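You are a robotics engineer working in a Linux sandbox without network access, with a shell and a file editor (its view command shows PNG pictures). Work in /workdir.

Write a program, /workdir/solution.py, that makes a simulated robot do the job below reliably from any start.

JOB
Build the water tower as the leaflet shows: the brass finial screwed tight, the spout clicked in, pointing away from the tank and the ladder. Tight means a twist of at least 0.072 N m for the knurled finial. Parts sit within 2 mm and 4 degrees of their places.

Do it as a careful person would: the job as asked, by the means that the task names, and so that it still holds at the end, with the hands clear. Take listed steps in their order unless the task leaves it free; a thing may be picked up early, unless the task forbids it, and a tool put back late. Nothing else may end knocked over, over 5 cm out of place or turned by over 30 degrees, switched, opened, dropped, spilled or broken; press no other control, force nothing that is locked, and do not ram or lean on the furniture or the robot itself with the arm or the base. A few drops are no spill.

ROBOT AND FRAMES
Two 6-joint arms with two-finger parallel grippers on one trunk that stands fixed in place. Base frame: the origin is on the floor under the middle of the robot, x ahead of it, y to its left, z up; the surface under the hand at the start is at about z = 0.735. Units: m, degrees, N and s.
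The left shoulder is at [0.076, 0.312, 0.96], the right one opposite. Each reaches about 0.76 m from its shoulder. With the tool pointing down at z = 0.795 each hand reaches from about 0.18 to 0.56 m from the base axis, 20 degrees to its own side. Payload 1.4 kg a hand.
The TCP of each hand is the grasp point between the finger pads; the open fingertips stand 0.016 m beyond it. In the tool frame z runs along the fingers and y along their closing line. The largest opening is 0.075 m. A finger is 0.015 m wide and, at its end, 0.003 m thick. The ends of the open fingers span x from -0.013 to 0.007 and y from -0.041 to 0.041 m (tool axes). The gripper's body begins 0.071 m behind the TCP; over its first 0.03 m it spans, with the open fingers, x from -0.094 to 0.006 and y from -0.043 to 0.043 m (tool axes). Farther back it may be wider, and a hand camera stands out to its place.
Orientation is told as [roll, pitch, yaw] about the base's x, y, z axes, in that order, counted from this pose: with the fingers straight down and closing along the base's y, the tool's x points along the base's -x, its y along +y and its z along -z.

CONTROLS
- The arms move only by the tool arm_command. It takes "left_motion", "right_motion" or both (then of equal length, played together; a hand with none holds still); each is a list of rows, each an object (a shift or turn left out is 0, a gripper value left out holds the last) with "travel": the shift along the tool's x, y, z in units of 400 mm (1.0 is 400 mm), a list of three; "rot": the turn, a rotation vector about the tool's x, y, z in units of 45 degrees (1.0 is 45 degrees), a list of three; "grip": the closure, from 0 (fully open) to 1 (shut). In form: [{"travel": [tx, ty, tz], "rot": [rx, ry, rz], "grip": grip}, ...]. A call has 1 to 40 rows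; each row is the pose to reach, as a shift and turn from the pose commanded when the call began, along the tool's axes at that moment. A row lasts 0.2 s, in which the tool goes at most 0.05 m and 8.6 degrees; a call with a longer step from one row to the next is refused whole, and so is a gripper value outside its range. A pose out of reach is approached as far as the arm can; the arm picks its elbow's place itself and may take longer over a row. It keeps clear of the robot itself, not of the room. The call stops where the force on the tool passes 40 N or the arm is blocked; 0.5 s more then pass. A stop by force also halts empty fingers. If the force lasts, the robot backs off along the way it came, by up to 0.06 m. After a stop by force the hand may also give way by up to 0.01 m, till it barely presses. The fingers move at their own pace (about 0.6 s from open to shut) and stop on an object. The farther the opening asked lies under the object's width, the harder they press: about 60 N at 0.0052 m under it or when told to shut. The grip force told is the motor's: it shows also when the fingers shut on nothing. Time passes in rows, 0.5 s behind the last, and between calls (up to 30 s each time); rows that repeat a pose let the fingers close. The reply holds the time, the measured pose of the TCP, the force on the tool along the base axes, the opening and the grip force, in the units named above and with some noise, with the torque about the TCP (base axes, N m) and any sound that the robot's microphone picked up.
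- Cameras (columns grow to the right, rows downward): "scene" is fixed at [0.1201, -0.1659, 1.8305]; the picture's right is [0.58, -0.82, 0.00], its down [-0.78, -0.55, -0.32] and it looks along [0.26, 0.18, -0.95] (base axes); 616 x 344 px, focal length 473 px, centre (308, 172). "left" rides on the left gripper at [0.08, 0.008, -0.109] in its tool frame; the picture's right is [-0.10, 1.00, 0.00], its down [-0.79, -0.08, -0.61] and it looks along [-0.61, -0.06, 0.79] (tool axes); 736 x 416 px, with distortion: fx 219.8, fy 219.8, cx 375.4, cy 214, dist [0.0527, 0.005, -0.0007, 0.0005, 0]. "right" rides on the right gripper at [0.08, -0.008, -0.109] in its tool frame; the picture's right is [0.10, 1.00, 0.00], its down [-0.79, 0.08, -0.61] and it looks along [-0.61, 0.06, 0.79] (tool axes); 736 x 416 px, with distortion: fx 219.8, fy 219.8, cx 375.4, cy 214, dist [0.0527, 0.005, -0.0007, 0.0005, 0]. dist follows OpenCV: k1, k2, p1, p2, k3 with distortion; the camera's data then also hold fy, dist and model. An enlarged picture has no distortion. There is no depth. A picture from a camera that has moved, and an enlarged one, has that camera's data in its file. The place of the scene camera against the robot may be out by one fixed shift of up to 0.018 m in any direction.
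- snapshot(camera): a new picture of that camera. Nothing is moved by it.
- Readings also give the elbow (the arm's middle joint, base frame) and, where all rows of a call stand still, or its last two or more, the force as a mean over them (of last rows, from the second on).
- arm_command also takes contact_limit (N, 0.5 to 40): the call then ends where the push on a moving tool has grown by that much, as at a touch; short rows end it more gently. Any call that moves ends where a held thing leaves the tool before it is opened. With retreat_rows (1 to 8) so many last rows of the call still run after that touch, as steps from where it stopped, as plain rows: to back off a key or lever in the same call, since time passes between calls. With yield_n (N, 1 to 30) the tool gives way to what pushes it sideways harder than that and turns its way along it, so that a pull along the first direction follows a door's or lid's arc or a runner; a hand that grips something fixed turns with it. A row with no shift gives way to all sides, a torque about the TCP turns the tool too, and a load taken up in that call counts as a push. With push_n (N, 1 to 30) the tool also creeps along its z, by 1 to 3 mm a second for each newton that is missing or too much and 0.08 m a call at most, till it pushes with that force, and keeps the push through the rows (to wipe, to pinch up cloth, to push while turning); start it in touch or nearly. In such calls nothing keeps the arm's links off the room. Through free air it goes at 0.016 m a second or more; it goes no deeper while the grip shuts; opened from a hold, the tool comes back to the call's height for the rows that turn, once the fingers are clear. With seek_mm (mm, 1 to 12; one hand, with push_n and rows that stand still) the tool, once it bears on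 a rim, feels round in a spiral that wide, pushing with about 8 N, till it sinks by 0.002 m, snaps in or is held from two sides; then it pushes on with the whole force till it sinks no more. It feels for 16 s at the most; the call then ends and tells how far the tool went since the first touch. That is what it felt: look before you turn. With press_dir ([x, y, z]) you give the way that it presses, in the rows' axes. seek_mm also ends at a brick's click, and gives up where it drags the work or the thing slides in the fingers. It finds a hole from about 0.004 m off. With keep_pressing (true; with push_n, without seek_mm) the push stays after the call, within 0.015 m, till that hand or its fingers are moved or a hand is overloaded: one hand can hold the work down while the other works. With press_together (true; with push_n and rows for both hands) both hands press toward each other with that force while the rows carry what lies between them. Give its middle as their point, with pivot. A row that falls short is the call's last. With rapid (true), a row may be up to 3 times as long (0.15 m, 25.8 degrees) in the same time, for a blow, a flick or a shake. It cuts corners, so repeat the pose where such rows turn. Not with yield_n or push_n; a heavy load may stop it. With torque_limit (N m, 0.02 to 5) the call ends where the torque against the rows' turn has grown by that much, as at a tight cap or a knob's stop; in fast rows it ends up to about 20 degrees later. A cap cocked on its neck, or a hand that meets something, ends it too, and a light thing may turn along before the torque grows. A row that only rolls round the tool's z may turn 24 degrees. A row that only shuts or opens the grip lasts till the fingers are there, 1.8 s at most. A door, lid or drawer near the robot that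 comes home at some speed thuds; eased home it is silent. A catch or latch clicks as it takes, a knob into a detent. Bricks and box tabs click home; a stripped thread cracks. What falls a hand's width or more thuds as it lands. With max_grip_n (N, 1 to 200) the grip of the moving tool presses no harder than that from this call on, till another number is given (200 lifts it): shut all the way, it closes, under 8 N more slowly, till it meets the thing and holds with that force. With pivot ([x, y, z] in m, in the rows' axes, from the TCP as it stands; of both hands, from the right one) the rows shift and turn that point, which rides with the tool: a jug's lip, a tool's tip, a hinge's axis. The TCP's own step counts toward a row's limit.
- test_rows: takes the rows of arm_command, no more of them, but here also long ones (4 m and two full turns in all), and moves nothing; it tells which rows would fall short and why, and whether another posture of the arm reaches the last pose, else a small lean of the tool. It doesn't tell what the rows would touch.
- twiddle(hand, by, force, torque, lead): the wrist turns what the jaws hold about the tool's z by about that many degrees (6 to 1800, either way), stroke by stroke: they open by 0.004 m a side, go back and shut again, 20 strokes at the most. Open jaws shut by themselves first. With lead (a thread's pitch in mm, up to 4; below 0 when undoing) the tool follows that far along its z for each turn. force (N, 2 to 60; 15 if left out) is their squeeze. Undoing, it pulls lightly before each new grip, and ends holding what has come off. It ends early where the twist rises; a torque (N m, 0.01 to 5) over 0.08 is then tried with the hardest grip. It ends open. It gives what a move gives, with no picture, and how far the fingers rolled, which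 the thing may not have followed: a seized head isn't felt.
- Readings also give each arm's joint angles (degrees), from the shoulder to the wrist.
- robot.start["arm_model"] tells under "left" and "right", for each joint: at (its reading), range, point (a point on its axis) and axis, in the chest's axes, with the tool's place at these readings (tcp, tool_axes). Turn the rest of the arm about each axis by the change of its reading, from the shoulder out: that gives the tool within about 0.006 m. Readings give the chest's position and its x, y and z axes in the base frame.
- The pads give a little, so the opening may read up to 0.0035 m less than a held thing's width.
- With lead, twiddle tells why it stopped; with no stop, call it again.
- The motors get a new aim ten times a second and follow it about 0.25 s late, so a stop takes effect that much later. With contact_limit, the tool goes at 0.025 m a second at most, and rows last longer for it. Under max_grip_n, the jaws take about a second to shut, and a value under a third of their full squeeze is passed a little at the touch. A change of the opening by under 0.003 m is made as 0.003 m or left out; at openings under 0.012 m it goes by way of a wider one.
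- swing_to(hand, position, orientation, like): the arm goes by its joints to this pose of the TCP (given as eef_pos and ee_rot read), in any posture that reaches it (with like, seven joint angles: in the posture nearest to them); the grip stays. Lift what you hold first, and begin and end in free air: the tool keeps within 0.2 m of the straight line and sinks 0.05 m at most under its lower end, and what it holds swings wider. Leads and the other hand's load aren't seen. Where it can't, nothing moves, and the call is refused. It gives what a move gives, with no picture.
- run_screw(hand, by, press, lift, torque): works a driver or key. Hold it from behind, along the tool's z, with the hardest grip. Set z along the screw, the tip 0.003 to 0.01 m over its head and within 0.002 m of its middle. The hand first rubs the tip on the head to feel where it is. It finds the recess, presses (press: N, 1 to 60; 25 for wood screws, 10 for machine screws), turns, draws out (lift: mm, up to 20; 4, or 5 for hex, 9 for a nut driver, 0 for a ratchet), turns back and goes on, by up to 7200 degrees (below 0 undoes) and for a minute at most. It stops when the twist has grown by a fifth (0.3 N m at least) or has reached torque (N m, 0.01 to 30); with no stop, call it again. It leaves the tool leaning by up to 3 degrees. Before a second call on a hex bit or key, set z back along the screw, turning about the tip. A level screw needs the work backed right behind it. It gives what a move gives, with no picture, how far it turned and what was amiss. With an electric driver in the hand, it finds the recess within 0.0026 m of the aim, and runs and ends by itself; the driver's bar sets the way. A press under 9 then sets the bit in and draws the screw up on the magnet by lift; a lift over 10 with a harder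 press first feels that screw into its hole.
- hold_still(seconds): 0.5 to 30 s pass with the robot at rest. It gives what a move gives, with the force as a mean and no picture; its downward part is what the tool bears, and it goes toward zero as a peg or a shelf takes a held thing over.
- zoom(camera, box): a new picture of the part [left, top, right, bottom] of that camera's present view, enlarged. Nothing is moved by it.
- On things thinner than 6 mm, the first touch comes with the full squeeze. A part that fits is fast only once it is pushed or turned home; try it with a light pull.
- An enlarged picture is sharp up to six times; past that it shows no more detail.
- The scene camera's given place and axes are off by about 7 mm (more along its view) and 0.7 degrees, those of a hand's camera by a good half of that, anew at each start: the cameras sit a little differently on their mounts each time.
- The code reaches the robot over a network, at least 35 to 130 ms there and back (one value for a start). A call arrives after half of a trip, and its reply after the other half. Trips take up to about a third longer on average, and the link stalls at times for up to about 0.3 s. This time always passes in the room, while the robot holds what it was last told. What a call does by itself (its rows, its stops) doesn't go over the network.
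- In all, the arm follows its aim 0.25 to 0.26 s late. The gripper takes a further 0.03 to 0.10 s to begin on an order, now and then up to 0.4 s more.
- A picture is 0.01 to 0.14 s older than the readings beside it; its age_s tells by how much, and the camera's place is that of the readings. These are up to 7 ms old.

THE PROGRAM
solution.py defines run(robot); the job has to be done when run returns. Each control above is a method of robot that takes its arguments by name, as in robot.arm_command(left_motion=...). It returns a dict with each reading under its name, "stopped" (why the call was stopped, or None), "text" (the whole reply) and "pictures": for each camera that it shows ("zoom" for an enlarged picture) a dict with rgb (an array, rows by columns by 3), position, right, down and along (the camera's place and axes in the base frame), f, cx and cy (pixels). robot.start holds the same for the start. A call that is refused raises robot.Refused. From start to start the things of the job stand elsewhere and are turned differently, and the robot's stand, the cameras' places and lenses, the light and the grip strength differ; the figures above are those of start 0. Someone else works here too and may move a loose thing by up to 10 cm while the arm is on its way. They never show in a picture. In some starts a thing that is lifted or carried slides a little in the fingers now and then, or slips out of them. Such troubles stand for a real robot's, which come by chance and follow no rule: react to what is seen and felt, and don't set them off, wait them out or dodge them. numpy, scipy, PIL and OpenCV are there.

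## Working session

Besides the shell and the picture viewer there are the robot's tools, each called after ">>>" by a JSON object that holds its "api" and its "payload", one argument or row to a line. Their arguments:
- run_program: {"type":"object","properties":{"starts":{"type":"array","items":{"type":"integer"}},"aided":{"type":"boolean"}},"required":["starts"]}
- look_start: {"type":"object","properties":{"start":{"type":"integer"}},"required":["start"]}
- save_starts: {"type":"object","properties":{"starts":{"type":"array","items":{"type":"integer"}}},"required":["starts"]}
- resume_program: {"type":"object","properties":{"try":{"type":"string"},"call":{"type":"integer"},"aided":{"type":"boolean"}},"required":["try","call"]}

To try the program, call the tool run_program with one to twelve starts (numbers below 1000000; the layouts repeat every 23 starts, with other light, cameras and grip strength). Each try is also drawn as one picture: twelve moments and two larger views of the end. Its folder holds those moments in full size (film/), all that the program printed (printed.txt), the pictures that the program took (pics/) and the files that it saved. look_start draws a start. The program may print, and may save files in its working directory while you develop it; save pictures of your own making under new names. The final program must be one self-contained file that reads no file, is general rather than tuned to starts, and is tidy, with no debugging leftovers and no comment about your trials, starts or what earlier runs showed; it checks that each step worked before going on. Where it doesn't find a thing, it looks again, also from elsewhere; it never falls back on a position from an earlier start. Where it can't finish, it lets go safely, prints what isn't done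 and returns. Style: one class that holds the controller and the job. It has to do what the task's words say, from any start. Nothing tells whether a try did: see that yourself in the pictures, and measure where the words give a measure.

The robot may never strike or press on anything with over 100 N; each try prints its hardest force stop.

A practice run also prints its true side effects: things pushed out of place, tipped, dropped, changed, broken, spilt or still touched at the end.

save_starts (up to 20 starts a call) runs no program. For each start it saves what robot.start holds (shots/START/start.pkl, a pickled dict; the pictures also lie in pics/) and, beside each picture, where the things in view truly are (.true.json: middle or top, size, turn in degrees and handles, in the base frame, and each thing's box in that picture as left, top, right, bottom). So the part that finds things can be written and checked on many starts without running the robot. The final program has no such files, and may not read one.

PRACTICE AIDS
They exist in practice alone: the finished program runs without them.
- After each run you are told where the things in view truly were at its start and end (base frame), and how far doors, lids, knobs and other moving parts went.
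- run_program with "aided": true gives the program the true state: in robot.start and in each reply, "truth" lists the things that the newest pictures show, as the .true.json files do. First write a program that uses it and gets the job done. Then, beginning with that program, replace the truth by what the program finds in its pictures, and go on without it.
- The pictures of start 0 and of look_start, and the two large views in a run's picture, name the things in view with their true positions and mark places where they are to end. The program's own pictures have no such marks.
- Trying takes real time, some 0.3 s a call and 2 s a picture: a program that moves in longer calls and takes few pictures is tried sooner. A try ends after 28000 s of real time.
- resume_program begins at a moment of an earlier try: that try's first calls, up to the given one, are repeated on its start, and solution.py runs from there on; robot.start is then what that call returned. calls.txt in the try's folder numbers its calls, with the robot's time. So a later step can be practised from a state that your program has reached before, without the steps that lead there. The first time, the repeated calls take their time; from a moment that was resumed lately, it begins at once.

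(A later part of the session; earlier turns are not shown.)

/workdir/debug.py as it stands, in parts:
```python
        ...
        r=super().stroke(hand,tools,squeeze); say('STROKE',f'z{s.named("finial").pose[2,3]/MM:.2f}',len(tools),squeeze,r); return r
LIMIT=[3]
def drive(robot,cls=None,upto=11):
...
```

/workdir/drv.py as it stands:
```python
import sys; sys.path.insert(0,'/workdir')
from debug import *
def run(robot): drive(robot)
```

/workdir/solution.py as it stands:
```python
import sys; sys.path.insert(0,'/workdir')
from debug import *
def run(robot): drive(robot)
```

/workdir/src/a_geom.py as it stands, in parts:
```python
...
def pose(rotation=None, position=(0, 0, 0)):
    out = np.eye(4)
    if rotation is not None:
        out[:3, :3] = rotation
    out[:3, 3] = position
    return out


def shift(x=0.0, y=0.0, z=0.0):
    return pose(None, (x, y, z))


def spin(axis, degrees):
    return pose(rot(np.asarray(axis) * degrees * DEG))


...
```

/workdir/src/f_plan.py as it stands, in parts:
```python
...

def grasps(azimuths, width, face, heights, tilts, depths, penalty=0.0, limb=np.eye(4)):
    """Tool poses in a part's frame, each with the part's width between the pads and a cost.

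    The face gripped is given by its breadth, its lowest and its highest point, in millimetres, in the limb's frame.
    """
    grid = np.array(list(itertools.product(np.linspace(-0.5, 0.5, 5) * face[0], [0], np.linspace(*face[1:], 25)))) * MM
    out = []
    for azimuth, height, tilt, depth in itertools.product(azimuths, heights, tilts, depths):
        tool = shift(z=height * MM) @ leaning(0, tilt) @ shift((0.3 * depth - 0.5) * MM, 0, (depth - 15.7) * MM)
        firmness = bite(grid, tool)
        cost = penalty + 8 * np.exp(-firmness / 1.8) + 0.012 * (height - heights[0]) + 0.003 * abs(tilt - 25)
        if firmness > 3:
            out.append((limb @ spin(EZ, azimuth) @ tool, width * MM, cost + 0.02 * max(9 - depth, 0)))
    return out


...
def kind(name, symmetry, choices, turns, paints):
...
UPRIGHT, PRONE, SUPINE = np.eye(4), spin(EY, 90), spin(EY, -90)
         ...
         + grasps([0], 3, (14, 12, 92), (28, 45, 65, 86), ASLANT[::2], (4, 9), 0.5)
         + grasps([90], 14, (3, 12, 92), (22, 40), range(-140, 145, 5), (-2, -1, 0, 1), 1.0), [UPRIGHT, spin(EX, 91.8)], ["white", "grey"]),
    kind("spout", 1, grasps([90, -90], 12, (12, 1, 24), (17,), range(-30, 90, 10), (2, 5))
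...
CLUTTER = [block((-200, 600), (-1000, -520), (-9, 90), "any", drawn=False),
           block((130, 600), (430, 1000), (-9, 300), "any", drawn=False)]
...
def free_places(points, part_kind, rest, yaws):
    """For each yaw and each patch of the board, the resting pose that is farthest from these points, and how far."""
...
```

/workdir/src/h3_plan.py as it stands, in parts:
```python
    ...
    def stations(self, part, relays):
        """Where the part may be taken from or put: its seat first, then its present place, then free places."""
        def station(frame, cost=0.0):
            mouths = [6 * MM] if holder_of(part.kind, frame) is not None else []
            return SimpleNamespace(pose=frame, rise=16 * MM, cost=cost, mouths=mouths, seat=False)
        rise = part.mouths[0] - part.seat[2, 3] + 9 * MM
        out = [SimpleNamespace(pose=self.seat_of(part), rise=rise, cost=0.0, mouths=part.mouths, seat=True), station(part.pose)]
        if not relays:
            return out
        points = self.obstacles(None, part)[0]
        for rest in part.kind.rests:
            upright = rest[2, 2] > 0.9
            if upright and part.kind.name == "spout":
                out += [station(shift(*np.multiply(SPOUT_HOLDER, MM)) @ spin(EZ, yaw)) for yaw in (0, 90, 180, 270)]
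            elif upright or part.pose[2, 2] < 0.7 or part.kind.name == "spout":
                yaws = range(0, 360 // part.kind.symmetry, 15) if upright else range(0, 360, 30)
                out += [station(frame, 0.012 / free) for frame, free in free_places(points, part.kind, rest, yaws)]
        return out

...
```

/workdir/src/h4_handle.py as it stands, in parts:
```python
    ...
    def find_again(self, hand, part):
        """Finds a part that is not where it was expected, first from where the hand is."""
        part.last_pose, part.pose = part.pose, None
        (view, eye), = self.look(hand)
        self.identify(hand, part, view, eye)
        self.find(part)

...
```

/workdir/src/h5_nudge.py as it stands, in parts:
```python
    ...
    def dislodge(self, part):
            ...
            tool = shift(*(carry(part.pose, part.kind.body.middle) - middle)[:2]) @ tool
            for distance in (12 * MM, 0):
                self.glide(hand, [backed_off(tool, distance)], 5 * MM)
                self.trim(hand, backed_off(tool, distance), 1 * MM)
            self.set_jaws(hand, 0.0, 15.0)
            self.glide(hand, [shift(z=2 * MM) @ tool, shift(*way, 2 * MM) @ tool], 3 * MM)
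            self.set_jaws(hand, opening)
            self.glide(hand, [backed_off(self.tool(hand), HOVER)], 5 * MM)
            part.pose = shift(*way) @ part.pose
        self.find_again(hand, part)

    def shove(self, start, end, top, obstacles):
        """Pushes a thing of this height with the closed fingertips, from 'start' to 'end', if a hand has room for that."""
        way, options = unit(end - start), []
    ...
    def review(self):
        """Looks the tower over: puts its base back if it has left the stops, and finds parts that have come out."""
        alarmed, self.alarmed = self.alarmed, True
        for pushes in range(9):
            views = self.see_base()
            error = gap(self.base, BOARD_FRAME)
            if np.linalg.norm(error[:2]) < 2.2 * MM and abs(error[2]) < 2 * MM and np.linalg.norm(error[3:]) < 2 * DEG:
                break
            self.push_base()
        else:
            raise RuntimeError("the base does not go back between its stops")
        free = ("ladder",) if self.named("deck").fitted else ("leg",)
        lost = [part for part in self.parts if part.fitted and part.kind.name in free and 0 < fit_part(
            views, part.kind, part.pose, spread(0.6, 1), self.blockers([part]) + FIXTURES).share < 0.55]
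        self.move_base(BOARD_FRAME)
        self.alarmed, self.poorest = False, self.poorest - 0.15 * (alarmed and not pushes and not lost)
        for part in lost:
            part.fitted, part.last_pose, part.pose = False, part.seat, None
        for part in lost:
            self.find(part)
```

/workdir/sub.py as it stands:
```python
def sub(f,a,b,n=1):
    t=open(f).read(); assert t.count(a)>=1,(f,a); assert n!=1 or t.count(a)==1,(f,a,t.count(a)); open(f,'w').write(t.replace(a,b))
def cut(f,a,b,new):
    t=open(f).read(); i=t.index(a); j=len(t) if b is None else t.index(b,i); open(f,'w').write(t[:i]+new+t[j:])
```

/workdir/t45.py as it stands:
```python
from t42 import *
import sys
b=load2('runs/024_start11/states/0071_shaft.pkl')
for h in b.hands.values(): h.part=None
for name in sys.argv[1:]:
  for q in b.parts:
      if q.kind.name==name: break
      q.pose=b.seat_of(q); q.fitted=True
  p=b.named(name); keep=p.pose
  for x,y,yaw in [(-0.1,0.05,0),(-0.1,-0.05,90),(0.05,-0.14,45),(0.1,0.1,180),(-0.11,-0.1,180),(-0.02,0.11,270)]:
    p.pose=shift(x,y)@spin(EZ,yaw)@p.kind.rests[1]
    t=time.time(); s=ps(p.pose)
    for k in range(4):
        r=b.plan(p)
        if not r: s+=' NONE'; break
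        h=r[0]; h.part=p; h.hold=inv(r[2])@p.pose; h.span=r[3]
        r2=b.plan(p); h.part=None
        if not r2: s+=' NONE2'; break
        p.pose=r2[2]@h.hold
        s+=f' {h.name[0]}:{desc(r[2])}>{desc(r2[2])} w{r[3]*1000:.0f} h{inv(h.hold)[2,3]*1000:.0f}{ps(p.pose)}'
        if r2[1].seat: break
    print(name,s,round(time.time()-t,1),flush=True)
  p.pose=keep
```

```bash
cd /workdir && sed -n 1,186p src/g_find.py
```

```text
# ---------------------------------------------------------------- finding things by colour and outline

# Ranges of log(red / green), log(blue / green) and log(green), all relative to the blue board.
PAINTS = {"red": ((0.60, -0.70, -2.5), (1.50, -0.10, 0.3)), "brown": ((0.35, -0.70, -2.2), (0.80, -0.25, -0.4)),
          "tan": ((0.34, -0.80, -1.4), (0.62, -0.42, 0.5)), "yellow": ((0.20, -2.50, -1.0), (0.60, -0.70, 0.8)),
          "green": ((-0.12, -0.36, -1.5), (0.14, -0.10, -0.1)), "brass": ((0.15, -2.50, -1.8), (0.65, -0.52, 0.9)),
          "black": ((0.08, -0.26, -2.2), (0.32, 0.02, -0.45)), "grey": ((0.12, -0.40, -1.0), (0.34, -0.10, 0.5)),
          "white": ((0.10, -0.28, -0.5), (0.32, -0.05, 0.9))}


def bluish(colours):
    return np.abs(np.log(np.maximum(colours[..., 2], 1) / np.maximum(colours[..., 0], 1)) - 0.48) < 0.27


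def locate_board(views, height):
    """Where the tower's rod stands in the robot's frame, from the blue in these pictures."""
    step = 6 * MM
    x, y = np.meshgrid(np.arange(0.0, 1.1, step), np.arange(-0.8, 0.8, step), indexing="ij")
    points = np.stack([x, y, 0 * x + height], -1)
    blue = np.zeros(x.shape, bool)
    for view in views:
        local = carry(inv(view.eye), points)
        pixels = project(view, local)
        blue |= (local[..., 2] > 0.05) & in_picture(view, pixels) & bluish(sample(view.image, pixels))
    low, high = BOARD.corners.min(0), BOARD.corners.max(0)
    u, v = np.meshgrid(*(np.arange(low[k] - 8 * step, high[k] + 8 * step, step) for k in (0, 1)), indexing="ij")
    board = (u > low[0]) & (u < high[0]) & (v > low[1]) & (v < high[1])
    covered = ((np.abs(u) < 0.048) & (np.abs(v) < 0.075)) | ((u > 0.154) & (np.abs(v) < 0.211))
    template = np.where(board & ~covered, 1.0, -1.0).astype(np.float32)
    match = cv2.matchTemplate(blue.astype(np.float32), template, cv2.TM_CCORR)
    i, j = np.unravel_index(match.argmax(), match.shape)
    return np.array([x[i, j] - u[0, 0], y[i, j] - v[0, 0], height])


def board_tint(view, eye):
    """The board's colour in this picture, or None if too little of it shows."""
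    points = np.mgrid[-0.15:0.15:0.012, -0.36:0.36:0.012, 0:1].reshape(3, -1).T
    local = carry(inv(eye), points)
    pixels = project(view, local)
    pixels = pixels[(local[:, 2] > 0.05) & in_picture(view, pixels)]
    colours = sample(view.image, pixels[None])[0] if len(pixels) else np.zeros((0, 3))
    colours = colours[bluish(colours)]
    return np.median(colours, axis=0) if len(colours) > 60 else None


def painted(view, tint, paints):
    logs = np.log(np.maximum(view.image, 3) / tint).astype(np.float32)
    tones = np.dstack([logs[..., 0] - logs[..., 1], logs[..., 2] - logs[..., 1], logs[..., 1]])
    return np.any([cv2.inRange(tones, *PAINTS[paint]) > 0 for paint in paints], axis=0)


def on_plane(view, eye, pixels, height):
    """Where the pixels' rays meet a level plane; rays that miss it end far off."""
    rays = sight(view, pixels) @ eye[:3, :3].T
    reach = (height - eye[2, 3]) / np.minimum(rays[:, 2], -1e-6)
    return eye[:3, 3] + rays * np.where(reach > 0, np.minimum(reach, 9.0), 9.0)[:, None]


def ground(point):
    """Height of the base, the board or the table under this point."""
    if abs(point[0]) < 0.048 and abs(point[1]) < 0.075:
        return 14 * MM
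    return 0.0 if point[0] > -0.168 and abs(point[1]) < 0.381 else -9 * MM


def unexplained(view, eye, mask, known, height):
    """The mask without the pixels that show known things or lie outside the work area."""
    out = np.zeros(mask.shape, bool)
    if len(rows):
        points = on_plane(view, eye, np.c_[columns, rows], height)
        keep = np.flatnonzero((np.abs(points[:, 0] - 0.04) < 0.225 + height) & (np.abs(points[:, 1]) < 0.45))
        keep = keep[~hidden(on_plane(view, eye, np.c_[columns, rows][keep], 0.0), eye[:3, 3], known)]
        out[rows[keep], columns[keep]] = True
    return out


def evidence(view, eye, tint, paints, known, height, anywhere):
    """How much each pixel speaks for a thing in these paints that is not known yet, from -1 to 1.

    With 'anywhere', the thing may lie on the base, and all that covers the board's blue counts a little.
    """
    colour = painted(view, tint, paints)
    others = [(ROD, *thing[1:]) if thing[0] is BASE and anywhere and "green" not in paints else thing for thing in known]
    value = np.where(colour, 0.15, -1.0) + 0.85 * unexplained(view, eye, colour, others, height)
    if anywhere:
        columns, rows = np.meshgrid(*(np.arange(1.5, size, 4) for size in view.size))
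        x, y, _ = on_plane(view, eye, np.c_[columns.ravel(), rows.ravel()], 0.0).T
        board = ((np.abs(x + 0.005) < 0.155) & (np.abs(y) < 0.375)).reshape(rows.shape).astype(np.uint8)
        logs = np.log(np.maximum(view.image, 3) / tint)
        covered = (cv2.resize(board, colour.shape[::-1]) > 0) & (logs[..., 0] - logs[..., 2] > 0.22)
        value[unexplained(view, eye, covered & (value < 0), known, 0.0)] = 0.7
    return value


def colour_spots(view, eye, tint, part_kind, known, anywhere):
    """Places of patches in the part's main colour, each with how far its size is from the part's."""
    height = carry(part_kind.rests[0], part_kind.body.middle)[2]
    mask = evidence(view, eye, tint, part_kind.paints[:1], known, height, anywhere) > 0.5
    mask = cv2.morphologyEx(mask.astype(np.uint8), cv2.MORPH_OPEN, np.ones((3, 3), np.uint8))
    mask = cv2.morphologyEx(mask, cv2.MORPH_CLOSE, np.ones((5, 5), np.uint8))
    _, _, stats, centres = cv2.connectedComponentsWithStats(mask)
    spots = []
    for area, centre in zip(stats[1:, 4], centres[1:]):
        point = on_plane(view, eye, centre, height)[0]
        drawn = silhouette(view, eye, part_kind.body, shift(*point[:2]) @ part_kind.rests[0])
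        ratio = area / max(drawn[0].sum(), 1)
        if 0.12 < ratio < 4:
            spots.append((point, abs(np.log(ratio / 0.8))))
    return spots


def silhouette(view, eye, body, frame, scale=1.0):
    """A mask of the thing as the camera sees it, and the pixel of the mask's corner."""
    local = inv(eye) @ frame
    outlines = [np.clip(project(view, carry(local, p.corners)), -2000, 2000) * scale for p in body.pieces]
    corner = np.floor(np.vstack(outlines).min(0))
    size = np.ceil(np.vstack(outlines).max(0) - corner).astype(int) + 1
    mask = np.zeros(size[::-1], np.uint8)
    for points in outlines:
        cv2.fillConvexPoly(mask, cv2.convexHull(((points - corner) * 8).astype(np.int32)), 1, shift=3)
    return mask, corner


def likely_poses(view, eye, tint, part_kind, spot, known, anywhere, count=5):
    """Resting poses near the spot whose silhouettes best cover the part's colours."""
    body = part_kind.body
    size = np.ptp(body.corners, axis=0).max() * view.f[0] / np.linalg.norm(spot - eye[:3, 3])
    scale, pad = min(1.0, 70 / size), 120
    value = evidence(view, eye, tint, part_kind.paints, known, spot[2], anywhere)
    value = np.pad(cv2.resize(value.astype(np.float32), None, fx=scale, fy=scale, interpolation=cv2.INTER_AREA), pad,
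                   constant_values=-0.3)
    reach, found = int(0.6 * size * scale) + 4, []
    for rest in part_kind.rests:
        period = 360 // part_kind.symmetry if rest[2, 2] > 0.9 else 360
        for yaw in range(0, period, 15):
            frame = shift(spot[0], spot[1], ground(spot)) @ spin(EZ, yaw) @ rest
            mask, corner = silhouette(view, eye, body, frame, scale)
            left, top = np.maximum(corner.astype(int) + pad - reach, 0)
            window = value[top:top + mask.shape[0] + 2 * reach, left:left + mask.shape[1] + 2 * reach]
            if window.shape[0] < mask.shape[0] or window.shape[1] < mask.shape[1]:
                continue
            _, best, _, at = cv2.minMaxLoc(cv2.matchTemplate(window, mask.astype(np.float32), cv2.TM_CCORR))
            middle = carry(frame, body.middle)
            pixel = project(view, carry(inv(eye), middle)) + (np.add(at, (left, top)) - pad - corner) / scale
            moved_to = on_plane(view, eye, pixel, middle[2])[0]
            found.append((best, shift(*(moved_to - middle)) @ frame, 0.5 + 0.5 * best / mask.sum()))
    found.sort(key=lambda row: -row[0])
    return [frame for best, frame, share in found[:count] if best > 0.7 * found[0][0] and share > 0.55]


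def sunk(part_kind, frame):
    """Whether the part would reach into the base, the board or the table at this pose."""
    solids = BASE.pieces[0].planes, BOARD.pieces[0].planes, TABLE
    return min(depth_outside(planes, carry(frame, part_kind.skin)).min() for planes in solids) < -3.5 * MM


def holder_of(part_kind, frame):
    """The exact pose in one of the part's holders that this pose comes close to, if any."""
    for centre, name in HOLDERS:
        held = least_spun(part_kind, shift(*np.multiply(centre, MM)), frame)
        if name == part_kind.name and np.linalg.norm(gap(frame, held) * (1, 1, 1, 0.05, 0.05, 0)) < 5 * MM:
            return held @ spin(EZ, 90 * round(heading((inv(held) @ frame)[:2, 0]) / 90))
    return None


def at_rest(part_kind, frame):
    """The pose that a part seen about here must have, standing in a holder or on a level face, and the doubt about it."""
    held = holder_of(part_kind, frame)
    if held is not None:
        return held, spread(0.6, (0.7, 0.7, 2.5))
    ups = [(rest @ twin)[2, :3] for rest in part_kind.rests for twin in part_kind.twins]
    up = frame[:3, :3] @ max(ups, key=lambda direction: direction @ frame[2, :3])
    middle = pose(None, carry(frame, part_kind.body.middle))
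    level = middle @ pose(rot(np.cross(up, EZ))) @ inv(middle) @ frame
    height = carry(level, part_kind.body.corners)[:, 2].min() - ground(middle[:3, 3])
    if angle(up, EZ) > 5 or abs(height) > 4 * MM:
        return frame, spread(2, 3)
    return shift(z=-height) @ level, spread((2.5, 2.5, 0.6), (0.7, 0.7, 4))


def fit_part(views, part_kind, frame, cov, blockers, tries=10):
    """The fit of one part near this pose, with the pose that it gives."""
    found = fit(views, [(part_kind.body, frame)], carry(frame, part_kind.body.middle), cov, blockers, 320, tries)
    found.pose = found.motion @ frame
    return found
```

```bash
cd /workdir && python3 - <<'E'
from sub import *
sub('src/g_find.py','''    """Whether the part would reach into the base, the board or the table at this pose."""
    solids = BASE.pieces[0].planes, BOARD.pieces[0].planes, TABLE
''','''    """Whether the part would reach into the base, the board, the table or other people's things at this pose."""
    solids = [BASE.pieces[0].planes, BOARD.pieces[0].planes, TABLE] + [solid.planes for solid in CLUTTER]
''')
sub('src/f_plan.py','''def grasps(azimuths, width, face, heights, tilts, depths, penalty=0.0, limb=np.eye(4)):''','''def grasps(azimuths, width, face, heights, tilts, depths, penalty=0.0, limb=np.eye(4), least=3.0):''')
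sub('src/f_plan.py','if firmness > 3:','if firmness > least:')
sub('src/f_plan.py','''(22, 40), range(-140, 145, 5), (-2, -1, 0, 1), 1.0), [UPRIGHT, spin(EX, 91.8)], ["white", "grey"]),''','''(22, 32), range(-140, 145, 5), (-2.5, -1.7, -1, 0, 1), 1.0, least=1.5),
         [UPRIGHT, spin(EX, 91.8)], ["white", "grey"]),''')
sub('src/h5_nudge.py','''            part.pose = shift(*way) @ part.pose
        self.find_again(hand, part)
''','''            part.pose = shift(*way) @ part.pose
        self.find_again(hand, part)
        if np.linalg.norm(middle[:2]) < 150 * MM:
            self.review()
''')
sub('src/h5_nudge.py','abs(error[2]) < 2 * MM and','abs(error[2]) < 2.6 * MM and')
sub('src/h3_plan.py','''            upright = rest[2, 2] > 0.9
            if upright and part.kind.name == "spout":
                out += [station(shift(*np.multiply(SPOUT_HOLDER, MM)) @ spin(EZ, yaw)) for yaw in (0, 90, 180, 270)]
            elif upright or part.pose[2, 2] < 0.7 or part.kind.name == "spout":
                yaws = range(0, 360 // part.kind.symmetry, 15) if upright else range(0, 360, 30)
                out += [station(frame, 0.012 / free) for frame, free in free_places(points, part.kind, rest, yaws)]
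''','''            upright = rest[2, 2] > 0.9
            if upright and part.kind.name == "spout":
                out += [station(shift(*np.multiply(SPOUT_HOLDER, MM)) @ spin(EZ, yaw)) for yaw in (0, 90, 180, 270)]
            elif upright or part.pose[2, 2] < 0.7 or part.kind.name == "spout":
                yaws = range(0, 360 // part.kind.symmetry, 15) if upright else range(0, 360, 30)
                out += [station(frame, 0.012 / free) for frame, free in free_places(points, part.kind, rest, yaws)]
''')
E
(python3 t45.py ladder > o2.txt & python3 offline.py "[1,4]" > o1.txt; wait; cat o1.txt o2.txt)
```

```text
1 [ 0.465 -0.07 ] shaft r:az72/t55>az-0/t55 h40 (1s) | leg l:az0/t45>az-90/t45 h39 (3s) | leg r:az0/t50>az90/t50 h31 (2s) | leg l:az0/t50>az0/t50 h31 (2s) | leg l:az-90/t45>az-0/t45 h39 (2s) | deck r:az84/t-20>az-90/t-20 h20 (0s) | tank r:az-75/t30>az30/t30 h27 (3s) | roof r:az24/t30>az30/t30 h19 (3s) | finial r:az47/t-20>az-0/t70 h9 (1s) | ladder r:az90/t50>az90/t50 w14 h35 (1s) | spout l:az-70/t30>az60/t30 w12@-130,248 l:az60/t-35>az-90/t55 w4@-55,215 l:az0/t40>az-90/t40 w12 h27 (12s)
4 [ 0.465 -0.12 ] shaft l:az-54/t55>az-0/t55 h40 (1s) | leg l:az0/t45>az-90/t45 h39 (3s) | leg r:az0/t50>az90/t50 h31 (2s) | leg l:az0/t50>az0/t50 h31 (2s) | leg l:az-90/t50>az-0/t50 h39 (2s) | deck r:az-90/t-20>az-90/t-20 h20 (0s) | tank r:az29/t30>az15/t30 h27 (3s) | roof r:az-22/t30>az15/t30 h19 (3s) | finial r:az-29/t20>az-90/t-70 h13 (0s) | ladder r:az90/t50>az90/t50 w14 h35 (1s) | spout r:az133/t0>az30/t0 w12@-83,98 l:az-150/t-35>az-90/t55 w4@-55,215 l:az0/t50>az-90/t50 w12 h26 (12s)
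ladder (-100.0,96.0,4.4;t91.8,y0.0) r:az90/t52>az-90/t-40 w14 h35(-0.0,-59.0,8.0;t0.0,y180.0) 4.6
ladder (-146.0,-50.0,4.4;t91.8,y90.0) r:az-0/t3>az-90/t3 w14 h21(-51.0,-182.0,4.4;t91.8,y0.0) r:az-90/t-32>az90/t60 w14 h42(0.0,-59.0,8.0;t0.0,y180.0) 15.1
ladder (17.5,-107.5,4.4;t91.8,y45.0) r:az-45/t3>az-90/t3 w14 h21(-51.0,-182.0,4.4;t91.8,y-0.0) r:az-90/t-32>az90/t60 w14 h42(0.0,-59.0,8.0;t0.0,y180.0) 15.0
ladder (100.0,54.0,4.4;t91.8,y180.0) NONE 3.8
ladder (-110.0,-146.0,4.4;t91.8,y180.0) r:az90/t-32>az90/t60 w14 h42(0.0,-59.0,8.0;t0.0,y180.0) 3.9
ladder (26.0,110.0,4.4;t91.8,y-90.0) r:az-0/t52>az-90/t-40 w14 h35(-0.0,-59.0,8.0;t0.0,y180.0) 4.7
```

```bash
cd /workdir && cp -r src src_bak7 && sed -i 's/LIMIT=\[3\]/LIMIT=[5]/' debug.py && cp drv.py solution.py && python3 -c "import debug; print('ok')"
```

```text
ok
```

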